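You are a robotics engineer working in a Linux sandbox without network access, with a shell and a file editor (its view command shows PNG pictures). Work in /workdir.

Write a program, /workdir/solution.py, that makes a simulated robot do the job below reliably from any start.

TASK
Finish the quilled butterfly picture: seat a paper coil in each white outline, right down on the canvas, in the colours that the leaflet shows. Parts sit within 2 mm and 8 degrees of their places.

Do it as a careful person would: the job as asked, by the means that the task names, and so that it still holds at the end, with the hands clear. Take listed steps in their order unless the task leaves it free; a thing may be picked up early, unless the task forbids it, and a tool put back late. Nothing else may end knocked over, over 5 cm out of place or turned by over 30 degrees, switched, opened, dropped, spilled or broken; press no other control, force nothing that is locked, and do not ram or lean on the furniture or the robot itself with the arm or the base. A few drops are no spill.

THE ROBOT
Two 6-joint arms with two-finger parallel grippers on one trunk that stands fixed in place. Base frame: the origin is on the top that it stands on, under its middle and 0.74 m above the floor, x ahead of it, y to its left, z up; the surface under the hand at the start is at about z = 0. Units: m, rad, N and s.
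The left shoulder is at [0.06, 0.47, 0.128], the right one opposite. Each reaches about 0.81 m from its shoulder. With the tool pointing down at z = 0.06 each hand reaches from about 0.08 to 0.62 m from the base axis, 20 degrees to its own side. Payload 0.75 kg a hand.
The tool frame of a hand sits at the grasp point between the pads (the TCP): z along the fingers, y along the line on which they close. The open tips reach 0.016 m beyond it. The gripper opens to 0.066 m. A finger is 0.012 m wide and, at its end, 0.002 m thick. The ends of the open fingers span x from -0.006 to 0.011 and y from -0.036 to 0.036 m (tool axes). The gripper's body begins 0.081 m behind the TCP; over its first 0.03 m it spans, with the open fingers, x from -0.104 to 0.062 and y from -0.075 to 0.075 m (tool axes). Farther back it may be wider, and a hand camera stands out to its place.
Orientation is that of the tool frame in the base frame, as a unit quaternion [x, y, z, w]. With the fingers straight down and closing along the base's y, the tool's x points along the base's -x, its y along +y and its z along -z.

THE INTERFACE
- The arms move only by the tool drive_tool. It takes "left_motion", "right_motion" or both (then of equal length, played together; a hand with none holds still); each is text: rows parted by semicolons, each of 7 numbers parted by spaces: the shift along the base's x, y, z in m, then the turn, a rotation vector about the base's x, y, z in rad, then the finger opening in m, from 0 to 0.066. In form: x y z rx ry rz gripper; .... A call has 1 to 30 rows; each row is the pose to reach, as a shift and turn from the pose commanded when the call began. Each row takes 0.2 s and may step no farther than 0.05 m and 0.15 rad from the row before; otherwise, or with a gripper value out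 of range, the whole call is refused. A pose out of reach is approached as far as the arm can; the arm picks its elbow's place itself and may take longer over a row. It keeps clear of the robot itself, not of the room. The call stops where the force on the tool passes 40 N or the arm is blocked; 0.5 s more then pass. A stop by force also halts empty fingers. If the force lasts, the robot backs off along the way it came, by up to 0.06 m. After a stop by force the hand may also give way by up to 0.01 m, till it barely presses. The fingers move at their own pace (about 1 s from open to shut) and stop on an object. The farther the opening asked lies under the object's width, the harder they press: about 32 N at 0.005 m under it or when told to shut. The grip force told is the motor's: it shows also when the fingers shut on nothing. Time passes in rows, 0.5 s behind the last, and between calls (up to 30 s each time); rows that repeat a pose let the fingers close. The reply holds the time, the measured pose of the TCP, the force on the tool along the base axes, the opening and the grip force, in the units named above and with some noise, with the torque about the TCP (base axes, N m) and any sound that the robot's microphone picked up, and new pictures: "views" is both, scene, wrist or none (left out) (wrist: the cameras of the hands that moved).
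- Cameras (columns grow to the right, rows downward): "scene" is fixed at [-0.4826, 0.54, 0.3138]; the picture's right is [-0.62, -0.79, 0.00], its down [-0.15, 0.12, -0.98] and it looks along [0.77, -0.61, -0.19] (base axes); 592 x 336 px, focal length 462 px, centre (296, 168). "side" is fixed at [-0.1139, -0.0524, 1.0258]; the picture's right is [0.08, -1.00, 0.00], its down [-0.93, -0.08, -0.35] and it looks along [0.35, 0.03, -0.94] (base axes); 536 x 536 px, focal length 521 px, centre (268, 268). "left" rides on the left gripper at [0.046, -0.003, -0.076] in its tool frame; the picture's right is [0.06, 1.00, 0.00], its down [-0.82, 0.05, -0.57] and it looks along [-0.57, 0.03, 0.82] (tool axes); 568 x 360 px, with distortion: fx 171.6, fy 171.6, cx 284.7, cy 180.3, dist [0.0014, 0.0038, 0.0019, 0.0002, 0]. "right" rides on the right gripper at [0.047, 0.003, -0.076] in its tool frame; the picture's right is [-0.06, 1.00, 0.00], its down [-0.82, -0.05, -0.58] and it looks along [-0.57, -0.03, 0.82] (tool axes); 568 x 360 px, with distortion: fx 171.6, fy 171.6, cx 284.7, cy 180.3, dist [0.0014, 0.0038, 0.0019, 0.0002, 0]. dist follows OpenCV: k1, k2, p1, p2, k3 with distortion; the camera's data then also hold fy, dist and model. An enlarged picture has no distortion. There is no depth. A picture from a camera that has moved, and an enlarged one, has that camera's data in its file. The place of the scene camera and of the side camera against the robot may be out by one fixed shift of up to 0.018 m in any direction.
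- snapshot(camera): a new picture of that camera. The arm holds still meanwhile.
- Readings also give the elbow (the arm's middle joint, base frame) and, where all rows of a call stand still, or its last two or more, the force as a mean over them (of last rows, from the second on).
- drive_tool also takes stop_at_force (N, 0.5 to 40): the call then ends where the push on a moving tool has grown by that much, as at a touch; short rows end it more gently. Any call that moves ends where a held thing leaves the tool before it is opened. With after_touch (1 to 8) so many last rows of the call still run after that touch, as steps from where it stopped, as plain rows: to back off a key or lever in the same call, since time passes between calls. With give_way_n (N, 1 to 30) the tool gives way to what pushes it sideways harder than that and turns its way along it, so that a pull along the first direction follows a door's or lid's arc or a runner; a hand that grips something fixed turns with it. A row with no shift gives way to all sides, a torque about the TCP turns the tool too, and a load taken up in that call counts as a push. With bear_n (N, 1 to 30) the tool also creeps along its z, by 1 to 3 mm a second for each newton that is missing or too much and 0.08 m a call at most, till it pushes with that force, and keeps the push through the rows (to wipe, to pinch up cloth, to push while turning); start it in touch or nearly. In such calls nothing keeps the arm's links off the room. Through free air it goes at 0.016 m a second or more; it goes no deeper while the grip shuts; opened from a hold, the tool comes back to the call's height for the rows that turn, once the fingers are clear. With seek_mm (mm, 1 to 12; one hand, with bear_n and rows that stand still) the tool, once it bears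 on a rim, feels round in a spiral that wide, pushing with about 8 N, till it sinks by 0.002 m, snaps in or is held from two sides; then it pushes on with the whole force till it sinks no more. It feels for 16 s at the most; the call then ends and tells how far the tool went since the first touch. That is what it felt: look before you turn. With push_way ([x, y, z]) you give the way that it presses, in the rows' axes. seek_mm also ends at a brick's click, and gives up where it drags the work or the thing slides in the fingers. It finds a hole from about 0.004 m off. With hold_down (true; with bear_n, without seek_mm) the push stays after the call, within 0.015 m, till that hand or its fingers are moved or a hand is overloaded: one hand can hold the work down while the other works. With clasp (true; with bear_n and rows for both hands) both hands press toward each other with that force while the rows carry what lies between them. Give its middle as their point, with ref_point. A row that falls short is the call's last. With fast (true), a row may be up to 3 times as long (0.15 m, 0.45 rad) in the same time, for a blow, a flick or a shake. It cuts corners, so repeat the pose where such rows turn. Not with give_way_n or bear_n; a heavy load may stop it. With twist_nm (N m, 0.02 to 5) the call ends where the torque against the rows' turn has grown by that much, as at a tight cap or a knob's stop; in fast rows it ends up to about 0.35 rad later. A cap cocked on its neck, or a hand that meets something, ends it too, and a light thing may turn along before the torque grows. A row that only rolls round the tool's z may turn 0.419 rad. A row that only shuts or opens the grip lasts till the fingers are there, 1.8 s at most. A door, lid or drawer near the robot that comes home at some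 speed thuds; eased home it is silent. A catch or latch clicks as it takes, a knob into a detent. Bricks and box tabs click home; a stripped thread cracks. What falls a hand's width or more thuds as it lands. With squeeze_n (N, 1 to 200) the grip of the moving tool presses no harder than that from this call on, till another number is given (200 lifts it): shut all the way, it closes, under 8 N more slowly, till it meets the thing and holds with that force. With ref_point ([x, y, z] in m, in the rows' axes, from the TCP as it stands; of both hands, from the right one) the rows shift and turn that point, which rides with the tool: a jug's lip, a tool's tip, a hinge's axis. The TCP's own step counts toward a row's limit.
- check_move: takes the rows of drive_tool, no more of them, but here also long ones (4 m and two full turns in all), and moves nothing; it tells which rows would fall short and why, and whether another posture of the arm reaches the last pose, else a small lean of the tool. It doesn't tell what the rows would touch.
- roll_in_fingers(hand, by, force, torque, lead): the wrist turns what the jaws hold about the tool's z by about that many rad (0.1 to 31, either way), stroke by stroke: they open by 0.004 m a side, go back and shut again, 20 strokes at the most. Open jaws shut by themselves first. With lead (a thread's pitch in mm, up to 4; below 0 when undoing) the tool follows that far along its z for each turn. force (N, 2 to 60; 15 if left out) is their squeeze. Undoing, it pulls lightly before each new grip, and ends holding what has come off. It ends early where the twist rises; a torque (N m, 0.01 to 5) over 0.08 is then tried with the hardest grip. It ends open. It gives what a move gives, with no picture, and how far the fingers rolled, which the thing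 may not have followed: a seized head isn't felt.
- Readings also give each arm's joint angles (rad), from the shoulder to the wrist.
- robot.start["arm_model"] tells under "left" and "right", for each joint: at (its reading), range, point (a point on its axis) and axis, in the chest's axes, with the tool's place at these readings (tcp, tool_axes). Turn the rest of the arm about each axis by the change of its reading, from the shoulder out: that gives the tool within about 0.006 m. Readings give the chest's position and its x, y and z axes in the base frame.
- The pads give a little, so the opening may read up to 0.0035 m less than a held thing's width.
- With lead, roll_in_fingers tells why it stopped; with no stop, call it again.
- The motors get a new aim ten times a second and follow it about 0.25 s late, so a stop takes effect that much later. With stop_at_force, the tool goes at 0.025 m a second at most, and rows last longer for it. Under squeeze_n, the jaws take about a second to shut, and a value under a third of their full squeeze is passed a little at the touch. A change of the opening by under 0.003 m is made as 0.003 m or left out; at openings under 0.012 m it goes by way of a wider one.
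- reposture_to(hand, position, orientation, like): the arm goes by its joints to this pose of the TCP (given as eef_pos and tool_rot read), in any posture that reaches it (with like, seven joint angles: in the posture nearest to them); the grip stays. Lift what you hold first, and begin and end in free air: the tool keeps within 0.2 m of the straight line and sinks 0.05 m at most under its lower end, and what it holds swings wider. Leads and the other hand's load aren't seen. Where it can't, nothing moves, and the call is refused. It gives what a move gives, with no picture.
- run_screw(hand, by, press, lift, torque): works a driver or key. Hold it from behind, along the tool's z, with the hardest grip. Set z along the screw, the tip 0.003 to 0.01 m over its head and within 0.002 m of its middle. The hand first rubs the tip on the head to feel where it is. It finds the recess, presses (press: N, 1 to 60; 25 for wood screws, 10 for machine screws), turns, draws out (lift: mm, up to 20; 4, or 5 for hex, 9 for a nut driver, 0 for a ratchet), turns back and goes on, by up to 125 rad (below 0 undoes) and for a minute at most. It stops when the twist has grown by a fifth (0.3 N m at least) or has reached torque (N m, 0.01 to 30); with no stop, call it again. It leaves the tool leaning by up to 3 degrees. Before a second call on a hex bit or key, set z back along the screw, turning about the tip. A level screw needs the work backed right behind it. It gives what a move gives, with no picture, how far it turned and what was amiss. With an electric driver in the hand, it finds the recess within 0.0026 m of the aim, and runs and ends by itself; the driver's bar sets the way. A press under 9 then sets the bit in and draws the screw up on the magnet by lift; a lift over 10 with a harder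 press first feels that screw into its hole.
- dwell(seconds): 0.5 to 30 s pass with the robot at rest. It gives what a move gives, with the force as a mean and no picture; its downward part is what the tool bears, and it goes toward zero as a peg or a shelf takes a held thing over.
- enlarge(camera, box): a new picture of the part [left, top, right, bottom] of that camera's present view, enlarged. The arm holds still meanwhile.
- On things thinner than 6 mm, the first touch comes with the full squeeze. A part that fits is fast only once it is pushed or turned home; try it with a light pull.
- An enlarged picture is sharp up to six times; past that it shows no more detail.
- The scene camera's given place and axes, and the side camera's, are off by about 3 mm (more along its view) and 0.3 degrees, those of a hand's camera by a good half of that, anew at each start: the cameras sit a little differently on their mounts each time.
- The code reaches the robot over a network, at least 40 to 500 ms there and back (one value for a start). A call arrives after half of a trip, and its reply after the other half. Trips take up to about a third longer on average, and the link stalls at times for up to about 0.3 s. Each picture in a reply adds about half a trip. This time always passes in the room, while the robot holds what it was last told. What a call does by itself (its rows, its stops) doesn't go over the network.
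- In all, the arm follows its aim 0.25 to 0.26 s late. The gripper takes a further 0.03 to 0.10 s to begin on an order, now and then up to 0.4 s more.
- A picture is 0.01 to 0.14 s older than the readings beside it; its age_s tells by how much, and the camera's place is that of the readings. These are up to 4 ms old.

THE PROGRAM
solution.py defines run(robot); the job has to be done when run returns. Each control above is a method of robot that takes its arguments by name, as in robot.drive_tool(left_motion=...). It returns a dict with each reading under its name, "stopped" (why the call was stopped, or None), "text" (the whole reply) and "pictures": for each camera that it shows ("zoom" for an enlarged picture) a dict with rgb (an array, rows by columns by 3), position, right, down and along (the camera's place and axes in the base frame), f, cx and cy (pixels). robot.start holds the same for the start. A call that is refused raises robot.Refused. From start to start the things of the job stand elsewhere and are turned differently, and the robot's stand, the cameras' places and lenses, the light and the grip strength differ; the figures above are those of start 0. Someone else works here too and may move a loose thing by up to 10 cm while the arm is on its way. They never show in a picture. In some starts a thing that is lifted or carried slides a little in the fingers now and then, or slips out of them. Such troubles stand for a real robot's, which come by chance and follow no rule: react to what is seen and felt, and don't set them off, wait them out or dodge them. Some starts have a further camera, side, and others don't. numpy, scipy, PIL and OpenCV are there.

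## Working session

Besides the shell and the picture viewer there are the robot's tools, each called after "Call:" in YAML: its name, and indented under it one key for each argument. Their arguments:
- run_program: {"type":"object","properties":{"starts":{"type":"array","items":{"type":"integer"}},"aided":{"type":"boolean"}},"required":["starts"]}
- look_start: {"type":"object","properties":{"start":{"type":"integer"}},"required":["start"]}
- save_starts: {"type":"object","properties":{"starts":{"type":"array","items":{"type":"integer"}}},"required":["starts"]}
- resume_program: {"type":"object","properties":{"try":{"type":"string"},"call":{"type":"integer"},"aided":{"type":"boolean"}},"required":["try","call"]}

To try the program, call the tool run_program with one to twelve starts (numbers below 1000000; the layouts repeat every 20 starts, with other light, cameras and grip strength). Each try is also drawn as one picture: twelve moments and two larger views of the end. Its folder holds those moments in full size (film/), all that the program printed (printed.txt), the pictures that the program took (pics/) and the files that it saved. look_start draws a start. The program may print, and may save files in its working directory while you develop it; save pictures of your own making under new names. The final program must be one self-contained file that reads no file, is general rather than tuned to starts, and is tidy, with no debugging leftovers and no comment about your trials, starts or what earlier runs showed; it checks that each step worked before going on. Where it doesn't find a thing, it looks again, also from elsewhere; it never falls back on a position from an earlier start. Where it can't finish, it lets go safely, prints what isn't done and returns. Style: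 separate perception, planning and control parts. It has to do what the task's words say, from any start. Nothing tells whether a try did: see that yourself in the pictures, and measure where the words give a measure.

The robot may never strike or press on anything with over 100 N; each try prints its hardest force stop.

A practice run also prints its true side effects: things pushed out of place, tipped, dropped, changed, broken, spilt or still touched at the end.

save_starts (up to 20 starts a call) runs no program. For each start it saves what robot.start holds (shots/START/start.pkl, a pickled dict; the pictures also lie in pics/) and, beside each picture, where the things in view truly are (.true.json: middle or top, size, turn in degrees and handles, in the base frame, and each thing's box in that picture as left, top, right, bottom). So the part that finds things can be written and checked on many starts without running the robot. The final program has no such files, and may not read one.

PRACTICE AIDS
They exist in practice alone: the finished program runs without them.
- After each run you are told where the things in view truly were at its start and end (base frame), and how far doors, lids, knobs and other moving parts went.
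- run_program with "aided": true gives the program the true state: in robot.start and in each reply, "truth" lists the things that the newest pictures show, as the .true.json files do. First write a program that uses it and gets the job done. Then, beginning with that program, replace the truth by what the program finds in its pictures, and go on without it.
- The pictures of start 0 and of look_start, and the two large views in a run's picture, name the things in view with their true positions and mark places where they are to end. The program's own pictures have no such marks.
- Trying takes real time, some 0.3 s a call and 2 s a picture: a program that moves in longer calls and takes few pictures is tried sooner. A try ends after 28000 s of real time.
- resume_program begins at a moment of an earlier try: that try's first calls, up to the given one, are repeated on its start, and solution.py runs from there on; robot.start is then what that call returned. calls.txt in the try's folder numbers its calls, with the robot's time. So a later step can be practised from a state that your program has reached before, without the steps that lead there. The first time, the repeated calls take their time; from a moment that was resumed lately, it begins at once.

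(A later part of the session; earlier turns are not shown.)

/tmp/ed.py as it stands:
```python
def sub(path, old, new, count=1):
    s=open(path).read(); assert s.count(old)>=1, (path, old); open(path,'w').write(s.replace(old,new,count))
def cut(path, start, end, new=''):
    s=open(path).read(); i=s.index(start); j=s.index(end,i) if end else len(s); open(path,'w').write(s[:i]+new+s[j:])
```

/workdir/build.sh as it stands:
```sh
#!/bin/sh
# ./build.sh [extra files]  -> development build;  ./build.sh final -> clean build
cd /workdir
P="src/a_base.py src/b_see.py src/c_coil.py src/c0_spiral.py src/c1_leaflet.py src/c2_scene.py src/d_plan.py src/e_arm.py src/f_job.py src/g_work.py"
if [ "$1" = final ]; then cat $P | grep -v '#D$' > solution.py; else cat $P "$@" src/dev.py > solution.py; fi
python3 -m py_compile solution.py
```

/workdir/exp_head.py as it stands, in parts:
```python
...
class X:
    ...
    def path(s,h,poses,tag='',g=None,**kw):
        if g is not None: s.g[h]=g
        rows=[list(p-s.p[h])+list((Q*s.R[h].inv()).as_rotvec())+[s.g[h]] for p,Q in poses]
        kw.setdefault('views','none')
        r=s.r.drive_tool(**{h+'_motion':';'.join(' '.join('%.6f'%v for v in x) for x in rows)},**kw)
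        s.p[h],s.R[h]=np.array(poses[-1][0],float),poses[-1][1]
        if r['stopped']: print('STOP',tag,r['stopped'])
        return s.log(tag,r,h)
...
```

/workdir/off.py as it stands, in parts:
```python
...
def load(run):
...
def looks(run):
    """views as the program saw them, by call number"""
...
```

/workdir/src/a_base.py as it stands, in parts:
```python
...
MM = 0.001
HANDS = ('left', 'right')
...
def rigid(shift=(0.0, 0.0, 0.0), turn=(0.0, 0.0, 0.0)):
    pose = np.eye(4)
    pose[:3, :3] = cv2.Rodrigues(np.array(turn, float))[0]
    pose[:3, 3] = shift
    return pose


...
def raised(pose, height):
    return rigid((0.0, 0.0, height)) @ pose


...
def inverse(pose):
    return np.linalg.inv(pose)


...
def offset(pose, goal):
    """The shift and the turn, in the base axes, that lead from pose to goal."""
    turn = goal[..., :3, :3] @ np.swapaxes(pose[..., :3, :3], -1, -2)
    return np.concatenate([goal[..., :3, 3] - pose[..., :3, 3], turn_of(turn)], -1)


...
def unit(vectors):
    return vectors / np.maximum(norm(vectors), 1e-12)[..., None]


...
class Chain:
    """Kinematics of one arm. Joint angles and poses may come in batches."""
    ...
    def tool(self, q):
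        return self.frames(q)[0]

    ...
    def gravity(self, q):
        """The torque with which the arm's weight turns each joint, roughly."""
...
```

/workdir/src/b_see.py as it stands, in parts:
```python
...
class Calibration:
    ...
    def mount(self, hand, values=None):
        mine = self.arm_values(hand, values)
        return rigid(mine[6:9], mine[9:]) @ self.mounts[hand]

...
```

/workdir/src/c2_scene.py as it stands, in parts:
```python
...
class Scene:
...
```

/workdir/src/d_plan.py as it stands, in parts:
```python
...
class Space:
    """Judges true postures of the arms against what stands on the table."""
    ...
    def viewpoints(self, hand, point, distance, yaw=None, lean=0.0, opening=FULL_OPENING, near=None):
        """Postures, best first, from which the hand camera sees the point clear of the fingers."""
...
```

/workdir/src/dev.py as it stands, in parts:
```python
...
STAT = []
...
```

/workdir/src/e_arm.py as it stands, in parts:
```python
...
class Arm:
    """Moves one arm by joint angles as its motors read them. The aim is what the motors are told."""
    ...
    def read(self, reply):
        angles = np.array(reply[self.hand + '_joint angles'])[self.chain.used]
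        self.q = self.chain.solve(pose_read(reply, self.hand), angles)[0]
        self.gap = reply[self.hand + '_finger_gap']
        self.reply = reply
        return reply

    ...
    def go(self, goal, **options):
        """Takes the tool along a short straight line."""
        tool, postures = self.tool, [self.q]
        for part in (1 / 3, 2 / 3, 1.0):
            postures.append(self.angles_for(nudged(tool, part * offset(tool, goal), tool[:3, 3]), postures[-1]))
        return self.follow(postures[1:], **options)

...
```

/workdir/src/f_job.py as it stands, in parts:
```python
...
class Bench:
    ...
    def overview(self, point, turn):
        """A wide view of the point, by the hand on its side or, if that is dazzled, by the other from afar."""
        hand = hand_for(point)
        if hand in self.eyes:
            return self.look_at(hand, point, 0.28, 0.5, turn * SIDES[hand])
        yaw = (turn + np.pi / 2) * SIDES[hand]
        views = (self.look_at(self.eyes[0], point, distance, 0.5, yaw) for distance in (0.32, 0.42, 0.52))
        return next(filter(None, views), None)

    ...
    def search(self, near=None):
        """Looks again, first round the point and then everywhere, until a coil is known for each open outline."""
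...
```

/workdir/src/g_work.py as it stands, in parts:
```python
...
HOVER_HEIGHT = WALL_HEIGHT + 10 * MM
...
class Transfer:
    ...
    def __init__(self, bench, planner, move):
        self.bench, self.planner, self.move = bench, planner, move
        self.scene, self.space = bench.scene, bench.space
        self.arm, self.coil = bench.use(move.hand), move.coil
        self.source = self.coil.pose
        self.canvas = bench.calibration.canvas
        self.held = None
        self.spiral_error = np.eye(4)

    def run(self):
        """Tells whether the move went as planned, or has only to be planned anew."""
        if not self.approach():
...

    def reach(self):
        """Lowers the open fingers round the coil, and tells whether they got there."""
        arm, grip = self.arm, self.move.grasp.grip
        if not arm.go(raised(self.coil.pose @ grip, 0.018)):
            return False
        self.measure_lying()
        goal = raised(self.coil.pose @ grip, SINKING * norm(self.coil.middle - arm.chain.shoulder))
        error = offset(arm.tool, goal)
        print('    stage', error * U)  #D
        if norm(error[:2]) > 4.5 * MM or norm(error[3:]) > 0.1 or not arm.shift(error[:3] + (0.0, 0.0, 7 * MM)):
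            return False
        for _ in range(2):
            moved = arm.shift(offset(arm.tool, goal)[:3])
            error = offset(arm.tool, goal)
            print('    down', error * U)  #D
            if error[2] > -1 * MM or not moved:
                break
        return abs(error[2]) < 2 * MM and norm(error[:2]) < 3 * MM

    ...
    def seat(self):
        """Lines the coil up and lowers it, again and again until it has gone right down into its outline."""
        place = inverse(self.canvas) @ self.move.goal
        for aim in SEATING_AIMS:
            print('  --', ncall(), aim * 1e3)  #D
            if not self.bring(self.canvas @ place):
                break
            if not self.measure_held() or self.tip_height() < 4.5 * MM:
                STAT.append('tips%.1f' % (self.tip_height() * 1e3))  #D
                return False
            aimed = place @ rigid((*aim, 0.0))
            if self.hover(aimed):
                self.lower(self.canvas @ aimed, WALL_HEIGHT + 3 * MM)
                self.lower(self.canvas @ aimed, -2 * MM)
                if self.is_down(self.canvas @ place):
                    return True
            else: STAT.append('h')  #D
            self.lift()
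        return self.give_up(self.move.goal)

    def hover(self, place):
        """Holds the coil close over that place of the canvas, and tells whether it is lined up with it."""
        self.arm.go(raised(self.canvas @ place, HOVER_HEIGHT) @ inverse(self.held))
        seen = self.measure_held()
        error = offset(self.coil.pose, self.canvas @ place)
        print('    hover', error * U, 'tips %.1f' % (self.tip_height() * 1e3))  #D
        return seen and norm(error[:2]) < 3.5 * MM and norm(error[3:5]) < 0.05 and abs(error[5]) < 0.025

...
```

View /workdir/v/a.png

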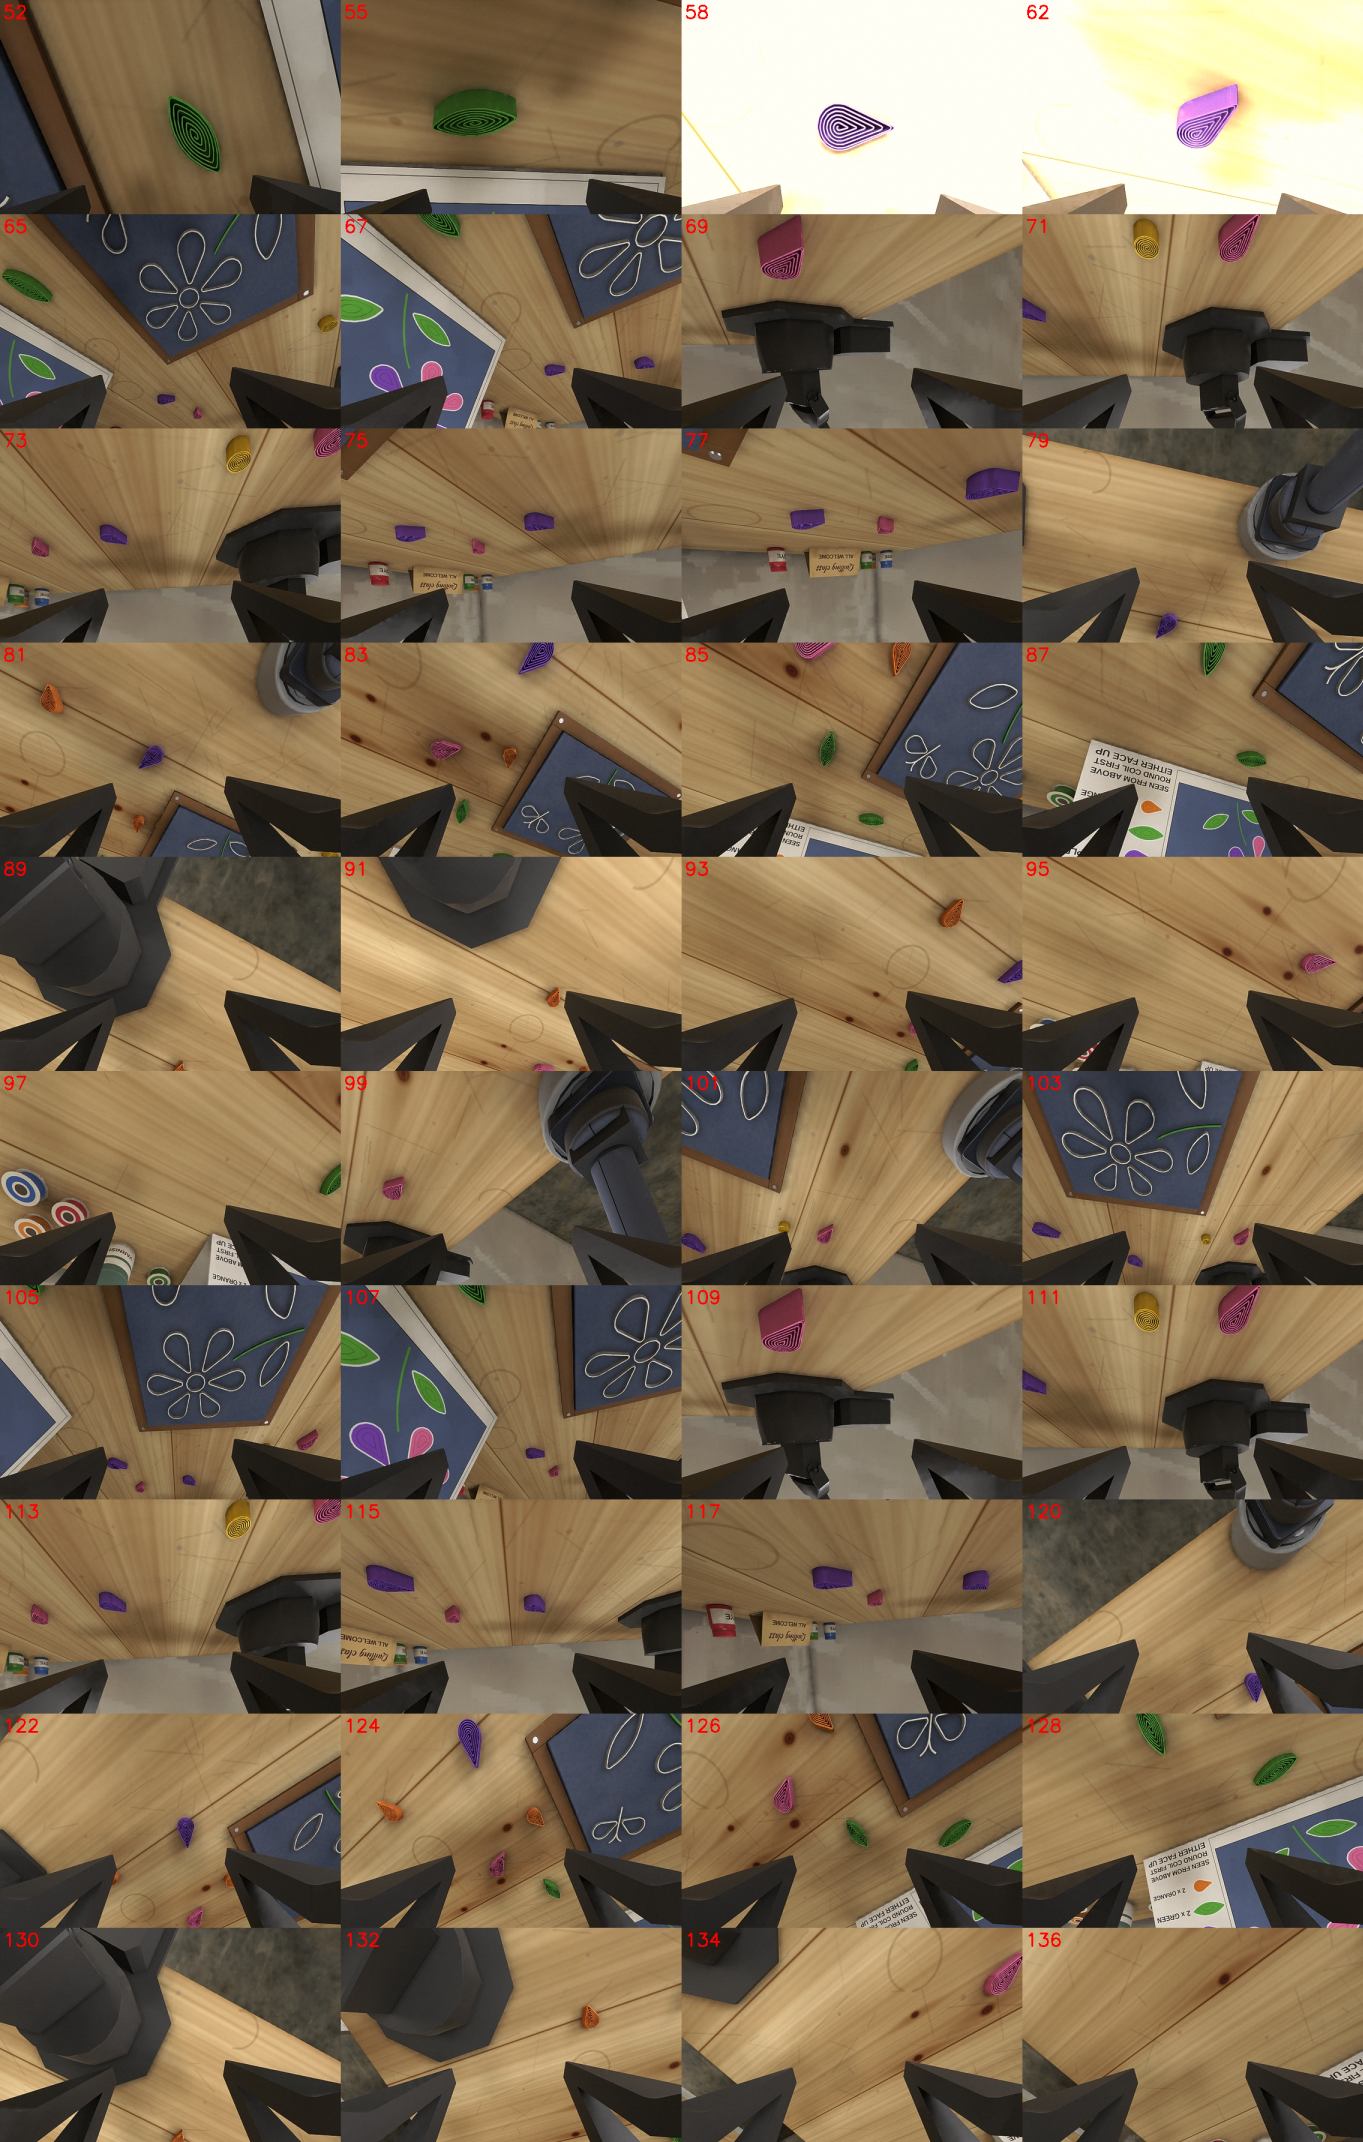

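```bash
cd /workdir; cat > /tmp/a.py <<'E'
exec(open('/workdir/off.py').read())
L,cal,V=looks('047_start500006')
sc=Scene(cal);sp=Space(sc,cal)
for hand,side in(('right',1),):
  for y in(.12,.38):
    for x in(0,.13,.26,.39,.52):
        p=np.array([x,y*side,0]);out=[]
        for d in(.32,.42,.52,.6,.68):
            q=sp.viewpoints(hand,p,d,(np.pi/2-.6)*side)
            if q:
                eye=(cal.chains[hand].tool(q[0])@cal.mount(hand))[:3,3];out.append(int(57.3*np.arcsin(unit(eye-p)[2])))
            else: out.append(None)
        print(x,y,out)
E
python3 /tmp/a.py; cat > /tmp/hov.py <<'E'
import re,glob,sys,numpy as np
rows=[]
for d in sorted(glob.glob('runs/03[4-9]*')+glob.glob('runs/04[5-9]*')+glob.glob('runs/05*')):
    try: t=open(d+'/trace.txt').read().split('\n')
    except: continue
    E={'left':[],'right':[]};h=None;first=False
    for l in t:
        if l.startswith('====='): h=l.split()[2];first=True
        if l.strip().startswith('hover') and first:
            E[h].append([float(x) for x in re.search(r'\[(.*?)\]',l).group(1).split()]);first=False
    for h in E:
        if E[h]:
            A=np.array(E[h]);rows.append((np.hypot(A[:,0],A[:,1]).mean(),np.hypot(A[:,0],A[:,1]).max(),A[:,2].mean(),d[5:],h,len(A)))
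rows.sort()
for r in rows[::8]+rows[-10:]: print('%.1f %.1f %.1f'%r[:3],*r[3:])
E
python3 /tmp/hov.py
```

```text
0 0.12 [40, 49, 57, 49, 49]
0.13 0.12 [57, 57, 57, 57, 49]
0.26 0.12 [66, 57, 57, 57, 49]
0.39 0.12 [57, 57, 57, 49, 49]
0.52 0.12 [49, 49, 49, 49, 49]
0 0.38 [14, 32, 32, 32, 40]
0.13 0.38 [32, 40, 40, 40, 40]
0.26 0.38 [32, 40, 40, 40, 40]
0.39 0.38 [23, 32, 40, 40, 40]
0.52 0.38 [14, 32, 32, 32, 40]
0.5 0.9 -15.4 045_start65 left 5
0.7 1.7 -16.4 037_start321005 left 5
0.8 1.3 -15.4 034_start43 left 5
0.9 1.5 -15.7 037_start14003 left 5
0.9 1.6 -16.3 034_start44 left 6
1.0 1.8 -16.1 035_start41 left 6
1.0 1.9 -15.2 035_start58 right 4
1.1 1.7 -15.7 045_start620039 right 5
1.2 1.6 -15.7 036_start1005 right 6
1.2 2.0 -15.4 037_start321005 right 6
1.3 2.3 -16.2 037_start654011 left 5
1.4 2.1 -15.0 037_start543009 right 5
1.6 2.4 -16.4 037_start19017 left 5
1.5 2.7 -16.3 035_start52 right 6
1.6 2.3 -16.1 035_start55 right 7
1.6 2.4 -16.4 037_start19017 left 5
1.6 2.8 -16.9 037_start18016 right 5
1.7 3.0 -15.6 034_start51 right 6
1.8 2.3 -16.7 036_start11015 right 7
1.8 2.3 -15.6 036_start9006 right 4
1.8 2.1 -15.2 034_start51 left 5
1.8 2.2 -15.6 047_start620026 right 4
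2.5 4.5 -14.4 047_start620026 left 10
```

```bash
cd /workdir; cat > /tmp/lagfit.py <<'E'
exec(open('/workdir/off.py').read())
runs=sys.argv[1:]
for d in runs:
    L=pickle.load(open(d+'/log.pkl','rb'));st=L[0]['r']
    for h in HANDS:
        ch=Chain(st,h);X=[];
        for e in L:
            if e['tag']=='play' and e['h']==h and e['ok'] and len(e['aims'])>1 and not e['opts']:
                a=np.vstack([e['aim0'],e['aims']]);w=np.clip((a[-1]-a[-min(3,len(a))])/0.02,-1,1)
                X.append((e['aim']-e['q'],ch.gravity(e['q']),w))
        R,G,W=map(np.array,zip(*X));out=[]
        for j in range(6):
            ok=np.abs(W[:,j])>.9
            A=np.c_[-G[ok,j],W[ok,j]] if j in(1,2) else W[ok,j][:,None]
            c=np.linalg.lstsq(A,R[ok,j],rcond=None)[0];out.append('%s~%.1f'%((c*1e3).round(1),(A@c-R[ok,j]).std()*1e3))
        print(d[5:].ljust(16),h[0],*out)
E
python3 /tmp/lagfit.py runs/047_start620026 runs/047_start500006 runs/045_start{65,79,610019,620031,620039} runs/036_start{9006,11015} runs/034_start51 runs/037_start19017
```

```text
047_start620026  l [5.8]~4.6 [ 4.1 17.1]~7.0 [0.1 9.9]~6.8 [6.6]~6.4 [5.5]~6.1 [6.7]~7.3
047_start620026  r [4.1]~3.0 [ 3.1 18.6]~4.7 [2.3 8.6]~5.6 [3.8]~2.4 [4.4]~4.3 [4.9]~3.8
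047_start500006  l [4.6]~2.4 [ 3.  16.4]~4.8 [2.4 9.3]~5.2 [4.2]~1.9 [4.]~3.9 [4.4]~3.3
047_start500006  r [3.8]~3.2 [ 2.8 19.4]~6.1 [ 2.7 10.8]~7.9 [5.1]~5.3 [6.1]~4.9 [5.3]~5.1
045_start65      l [4.3]~2.6 [ 3.2 18.4]~4.1 [2.2 8.5]~4.2 [4.4]~3.2 [5.2]~3.1 [5.]~3.5
045_start65      r [4.9]~3.4 [ 3.7 16.6]~4.1 [1.2 8.1]~3.8 [3.2]~2.2 [6.1]~3.4 [4.9]~4.3
045_start79      l [3.9]~3.8 [ 2.8 17.2]~5.2 [2.3 9.8]~7.5 [3.3]~1.7 [5.2]~4.5 [6.1]~5.0
045_start79      r [5.4]~3.7 [ 3.5 17.7]~4.6 [1.5 7.8]~5.1 [5.5]~4.6 [4.7]~4.1 [5.]~5.5
045_start610019  l [3.6]~3.8 [ 2.9 17.8]~5.3 [2.5 9.8]~7.1 [4.9]~3.9 [4.4]~4.2 [4.9]~4.3
045_start610019  r [3.6]~2.9 [ 3.5 18.5]~5.2 [1.9 8.2]~4.6 [5.5]~4.7 [4.1]~4.2 [4.5]~5.7
045_start620031  l [4.3]~3.1 [ 3.3 17.9]~5.1 [1.8 7.8]~7.7 [3.8]~3.6 [4.7]~5.0 [5.4]~4.0
045_start620031  r [4.5]~4.7 [ 3.3 17.2]~5.4 [2.1 9.6]~5.0 [4.1]~4.5 [5.3]~4.4 [5.4]~4.9
045_start620039  l [4.6]~2.9 [ 3.1 17.4]~3.6 [2.1 9.7]~3.4 [4.2]~2.6 [4.7]~3.6 [5.2]~4.4
045_start620039  r [3.4]~2.7 [ 3.2 18.3]~3.8 [1.9 8. ]~3.5 [5.5]~2.7 [4.7]~3.8 [4.1]~4.9
036_start9006    l [4.7]~2.4 [ 3.2 16.9]~5.0 [1.8 8.7]~5.2 [3.9]~3.4 [4.5]~4.0 [4.4]~3.6
036_start9006    r [4.3]~3.2 [ 2.9 18.6]~5.0 [2.4 9.6]~7.3 [4.2]~2.6 [5.3]~5.3 [6.5]~3.5
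036_start11015   l [3.9]~2.5 [ 3.2 17.9]~4.9 [1.8 7.9]~6.4 [3.3]~2.8 [3.8]~4.3 [3.1]~4.4
036_start11015   r [3.9]~2.7 [ 3.6 18.5]~4.5 [1.3 9.6]~4.8 [5.3]~3.1 [5.5]~3.9 [4.5]~4.1
034_start51      l [5.]~2.2 [ 3.2 16.8]~5.3 [2.3 8.1]~5.9 [4.4]~3.6 [5.7]~4.3 [4.5]~3.8
034_start51      r [5.2]~3.5 [ 3.7 16.7]~5.1 [1.7 8.2]~4.6 [3.4]~3.6 [4.7]~3.6 [4.6]~4.3
037_start19017   l [4.5]~2.9 [ 3.  18.3]~4.7 [ 1.7 10.8]~5.8 [6.]~1.9 [5.5]~4.0 [4.3]~2.8
037_start19017   r [4.9]~2.5 [ 3.1 19.8]~3.1 [2.2 7.5]~4.7 [6.3]~4.2 [5.1]~3.5 [5.9]~3.4
```

```bash
cd /workdir; cat > /tmp/e1.py <<'E'
exec(open('/tmp/ed.py').read())
F='src/f_job.py'
sub(F,'for distance in (0.32, 0.42, 0.52))','for distance in (0.68, 0.52))')
G='src/g_work.py'
sub(G,'''        self.spiral_error = np.eye(4)

''','''        self.spiral_error = np.eye(4)
        self.allowance = np.zeros(2)

''')
sub(G,'''    def reach(self):
''','''    def stage(self, tool):
        """Takes the tool to that pose, as Arm.go does. A sideways miss is allowed for on the next attempt."""
        arrived = self.arm.go(rigid((*self.allowance, 0.0)) @ tool)
        self.allowance = np.clip(self.allowance + offset(self.arm.tool, tool)[:2], -5 * MM, 5 * MM)
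        return arrived

    def reach(self):
''')
sub(G,'if not arm.go(raised(self.coil.pose @ grip, 0.018)):','if not self.stage(raised(self.coil.pose @ grip, 0.018)):')
sub(G,'''        place = inverse(self.canvas) @ self.move.goal
''','''        place, self.allowance = inverse(self.canvas) @ self.move.goal, np.zeros(2)
''')
sub(G,'self.arm.go(raised(self.canvas @ place, HOVER_HEIGHT) @ inverse(self.held))','self.stage(raised(self.canvas @ place, HOVER_HEIGHT) @ inverse(self.held))')
E
python3 /tmp/e1.py; ./build.sh
```

```text
(no output)
```

Call:
run_program:
  starts: [500006,620026]

```text
start 500006: the program ran to its end; ended at 629 s after 405 calls; force stops 0; side effects: none; picture: runs/048_start500006/film.png
truly, at the start (base frame, m): round coil middle [0.191, 0.278, 0.008], turned -173.0 degrees; petal coil middle [0.485, 0.422, 0.008], turned 67.0 degrees; petal coil middle [0.346, 0.4, 0.008], turned -44.0 degrees; petal coil middle [0.182, -0.127, 0.008], turned 154.0 degrees; petal coil middle [0.114, 0.256, 0.008], turned 78.0 degrees; petal coil middle [0.331, -0.192, 0.008], turned -58.0 degrees; petal coil middle [0.518, 0.309, 0.008], turned -28.0 degrees; leaf coil middle [0.517, -0.008, 0.008], turned -72.0 degrees; leaf coil middle [0.432, -0.137, 0.008], turned -171.0 degrees; wing coil middle [0.299, -0.101, 0.008], turned -162.0 degrees; wing coil middle [0.171, -0.276, 0.008], turned 9.0 degrees; outlined canvas middle [0.33, 0.07, 0.011], turned -90.0 degrees; leaflet middle [0.674, -0.029, 0.133], turned -84.0 degrees
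truly, at the end (base frame, m): round coil middle [0.353, 0.111, 0.025], turned 102.0 degrees; petal coil middle [0.311, 0.111, 0.025], turned -180.0 degrees; petal coil middle [0.395, 0.111, 0.025], turned 0.0 degrees; petal coil middle [0.332, 0.075, 0.025], turned -120.0 degrees; petal coil middle [0.332, 0.148, 0.025], turned 120.0 degrees; petal coil middle [0.374, 0.075, 0.025], turned -60.0 degrees; petal coil middle [0.374, 0.147, 0.025], turned 60.0 degrees; leaf coil middle [0.256, 0.094, 0.025], turned 80.0 degrees; leaf coil middle [0.279, 0.023, 0.025], turned 125.0 degrees; wing coil middle [0.367, -0.023, 0.025], turned -90.0 degrees; wing coil middle [0.383, 0.012, 0.025], turned 40.0 degrees; outlined canvas middle [0.331, 0.069, 0.011], turned -90.0 degrees
# s s s s x s | 62 r0 4.5 0.4 | 90 l9 -0.6 | 110 w8 -0.3 | 129 p2 c c 2.8 c c 2.6 c c 3.2 c c 1.4 c | 176 p3 c c -0.4 c | 196 p5 | 199 p5 -0.9 | 218 p4 -1.0 | 237 w7 LOST s | 244 l10 r r 1.0 | 277 p> | 297 p1 c -0.4 | 319 p> | 337 p6 1.0 | 357 w> | 375 w7 c 0.2 | 394 || 405 calls

start 620026: the program ran to its end; ended at 482 s after 339 calls; force stops 0; side effects: none; picture: runs/048_start620026/film.png
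truly, at the start (base frame, m): round coil middle [0.191, 0.278, 0.008], turned -173.0 degrees; petal coil middle [0.485, 0.422, 0.008], turned 67.0 degrees; petal coil middle [0.346, 0.4, 0.008], turned -44.0 degrees; petal coil middle [0.182, -0.127, 0.008], turned 154.0 degrees; petal coil middle [0.114, 0.256, 0.008], turned 78.0 degrees; petal coil middle [0.331, -0.192, 0.008], turned -58.0 degrees; petal coil middle [0.518, 0.309, 0.008], turned -28.0 degrees; leaf coil middle [0.517, -0.008, 0.008], turned -72.0 degrees; leaf coil middle [0.432, -0.137, 0.008], turned -171.0 degrees; wing coil middle [0.299, -0.101, 0.008], turned -162.0 degrees; wing coil middle [0.171, -0.276, 0.008], turned 9.0 degrees; ribbon reel middle [0.66, -0.56, 0.011], turned -90.0 degrees; ribbon reel middle [0.675, -0.49, 0.011], turned -90.0 degrees; outlined canvas middle [0.33, 0.07, 0.011], turned -90.0 degrees; varnish tub middle [0.73, -0.39, 0.04], turned -90.0 degrees; ribbon reel middle [0.735, -0.545, 0.011], turned -90.0 degrees
truly, at the end (base frame, m): round coil middle [0.352, 0.113, 0.025], turned 99.0 degrees; petal coil middle [0.374, 0.076, 0.025], turned -60.0 degrees; petal coil middle [0.395, 0.113, 0.025], turned 0.0 degrees; petal coil middle [0.332, 0.076, 0.025], turned -120.0 degrees; petal coil middle [0.31, 0.113, 0.025], turned -180.0 degrees; petal coil middle [0.332, 0.149, 0.025], turned 120.0 degrees; petal coil middle [0.373, 0.149, 0.025], turned 60.0 degrees; leaf coil middle [0.255, 0.095, 0.025], turned 80.0 degrees; leaf coil middle [0.278, 0.024, 0.025], turned 125.0 degrees; wing coil middle [0.366, -0.022, 0.025], turned -90.0 degrees; wing coil middle [0.383, 0.014, 0.025], turned 40.0 degrees; outlined canvas middle [0.33, 0.071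, 0.011], turned -90.0 degrees
# | 47 r0 -1.3 | 67 p1 0.3 | 88 p2 5.2 -0.1 | 118 p3 -0.4 | 138 l9 -0.6 | 158 w8 0.1 | 177 p4 LOST s | 182 p5 0.2 | 201 w7 1.4 | 221 l10 r c c -0.8 c | 248 p> | 268 p4 0.1 | 288 p> | 306 p6 0.1 | 326 || 339 calls
```

```bash
cd /workdir; cat > inj_cam.py <<'E'


# ---- practice only: spoil one hand's pictures ----
_FAULTS = [('bright2', (2.0, 2.0, 2.0), 0, 0), ('bright3', (3.2, 3.2, 3.2), 0, 0), ('dark', (0.33, 0.33, 0.33), 0, 2.0),
           ('orange', (1.4, 1.0, 0.72), 0, 0), ('blue', (0.68, 1.0, 1.4), 0, 0), ('green', (0.85, 1.25, 0.85), 0, 0),
           ('blur', (1, 1, 1), 1.6, 0), ('grain', (1, 1, 1), 0, 8.0), ('bright1.6', (1.6, 1.6, 1.6), 0, 0), ('magenta', (1.2, 0.85, 1.2), 0, 0)]
_ONLY = None
class _Faulty:
    def __init__(s, robot):
        import os, re
        s._r = robot; s.start = robot.start; s.Refused = robot.Refused
        s.rng = np.random.default_rng()
        k = int(abs(robot.start['left_eef_pos'][0] * 1e4 + robot.start['right_eef_pos'][1] * 3e4))
        F = [f for f in _FAULTS if _ONLY is None or f[0] in _ONLY]
        s.fault, s.hand = F[_PICK(robot.start, len(F))], HANDS[_PICK(robot.start, 2, True)]
        STAT.append('FAULT %s %s' % (s.hand, s.fault[0]))
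        s.spoil(robot.start['pictures'][s.hand])
    def spoil(s, p):
        _, gain, blur, grain = s.fault
        im = p['rgb'].astype(np.float32) * np.float32(gain)
        if blur: im = cv2.GaussianBlur(im, (0, 0), blur)
        if grain: im = np.minimum(im, 255) + grain * (0.8 * s.rng.standard_normal(im.shape[:2])[..., None] + 0.6 * s.rng.standard_normal(im.shape))
        p['rgb'] = np.clip(np.round(im), 0, 255).astype(np.uint8)
    def __getattr__(s, name):
        f = getattr(s._r, name)
        def call(**kw):
            r = f(**kw)
            if name == 'enlarge' and kw['camera'] == s.hand: s.spoil(r['pictures']['zoom'])
            return r
        return call
_TABLE = {}
def _PICK(start, n, hand=False):
    key = '%.4f %.4f' % (start['left_eef_pos'][0], start['right_eef_pos'][1])
    import hashlib
    return int(hashlib.md5((key + str(hand)).encode()).hexdigest(), 16) % n
_run0 = run
def run(robot): _run0(_Faulty(robot))
E
python3 - <<'E'
import pickle,glob,hashlib,os
F=['bright2','bright3','dark','orange','blue','green','blur','grain','bright1.6','magenta']
T={}
for d in glob.glob('/workdir/shots/*'):
    s=int(os.path.basename(d))
    if s<60: continue
    st=pickle.load(open(d+'/start.pkl','rb'));key='%.4f %.4f' % (st['left_eef_pos'][0], st['right_eef_pos'][1])
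    p=lambda n,h:int(hashlib.md5((key+str(h)).encode()).hexdigest(),16)%n
    T.setdefault((F[p(10,False)],'LR'[p(2,True)]),[]).append(s)
for k in sorted(T): print(k,[s for s in T[k] if s%20!=6][:6])
E
./build.sh inj_cam.py
```

```text
('blue', 'L') [62, 731159, 76, 610015, 61, 620039]
('blue', 'R') [731157, 2261, 610007, 610013]
('blur', 'L') [2262]
('blur', 'R') [79, 610009, 731153, 68, 620031, 2260]
('bright1.6', 'L') [2264, 2271]
('bright1.6', 'R') [731154, 69, 74, 77, 2274, 72]
('bright2', 'L') [610010, 2263, 620034]
('bright2', 'R') [620029, 2265, 731155, 2276, 73]
('bright3', 'L') [610018, 71, 731152, 610012]
('bright3', 'R') [610004, 2279, 70, 731147]
('dark', 'L') [620038, 610011, 2273, 731149, 2277]
('dark', 'R') [620027, 731140, 731143, 620036, 610008, 731144]
('grain', 'L') [75, 620037, 610016, 620030, 610003]
('grain', 'R') [620023, 610000, 731145]
('green', 'L') [620025, 2267, 60, 620032]
('green', 'R') [620020, 610019, 2269, 620028, 731158, 731156]
('magenta', 'L') [63, 610014, 67, 731148, 2272]
('magenta', 'R') [2278, 64, 610001, 620033]
('orange', 'L') [610017, 620024, 610002, 78, 620022, 610005]
('orange', 'R') [620035, 65]
```

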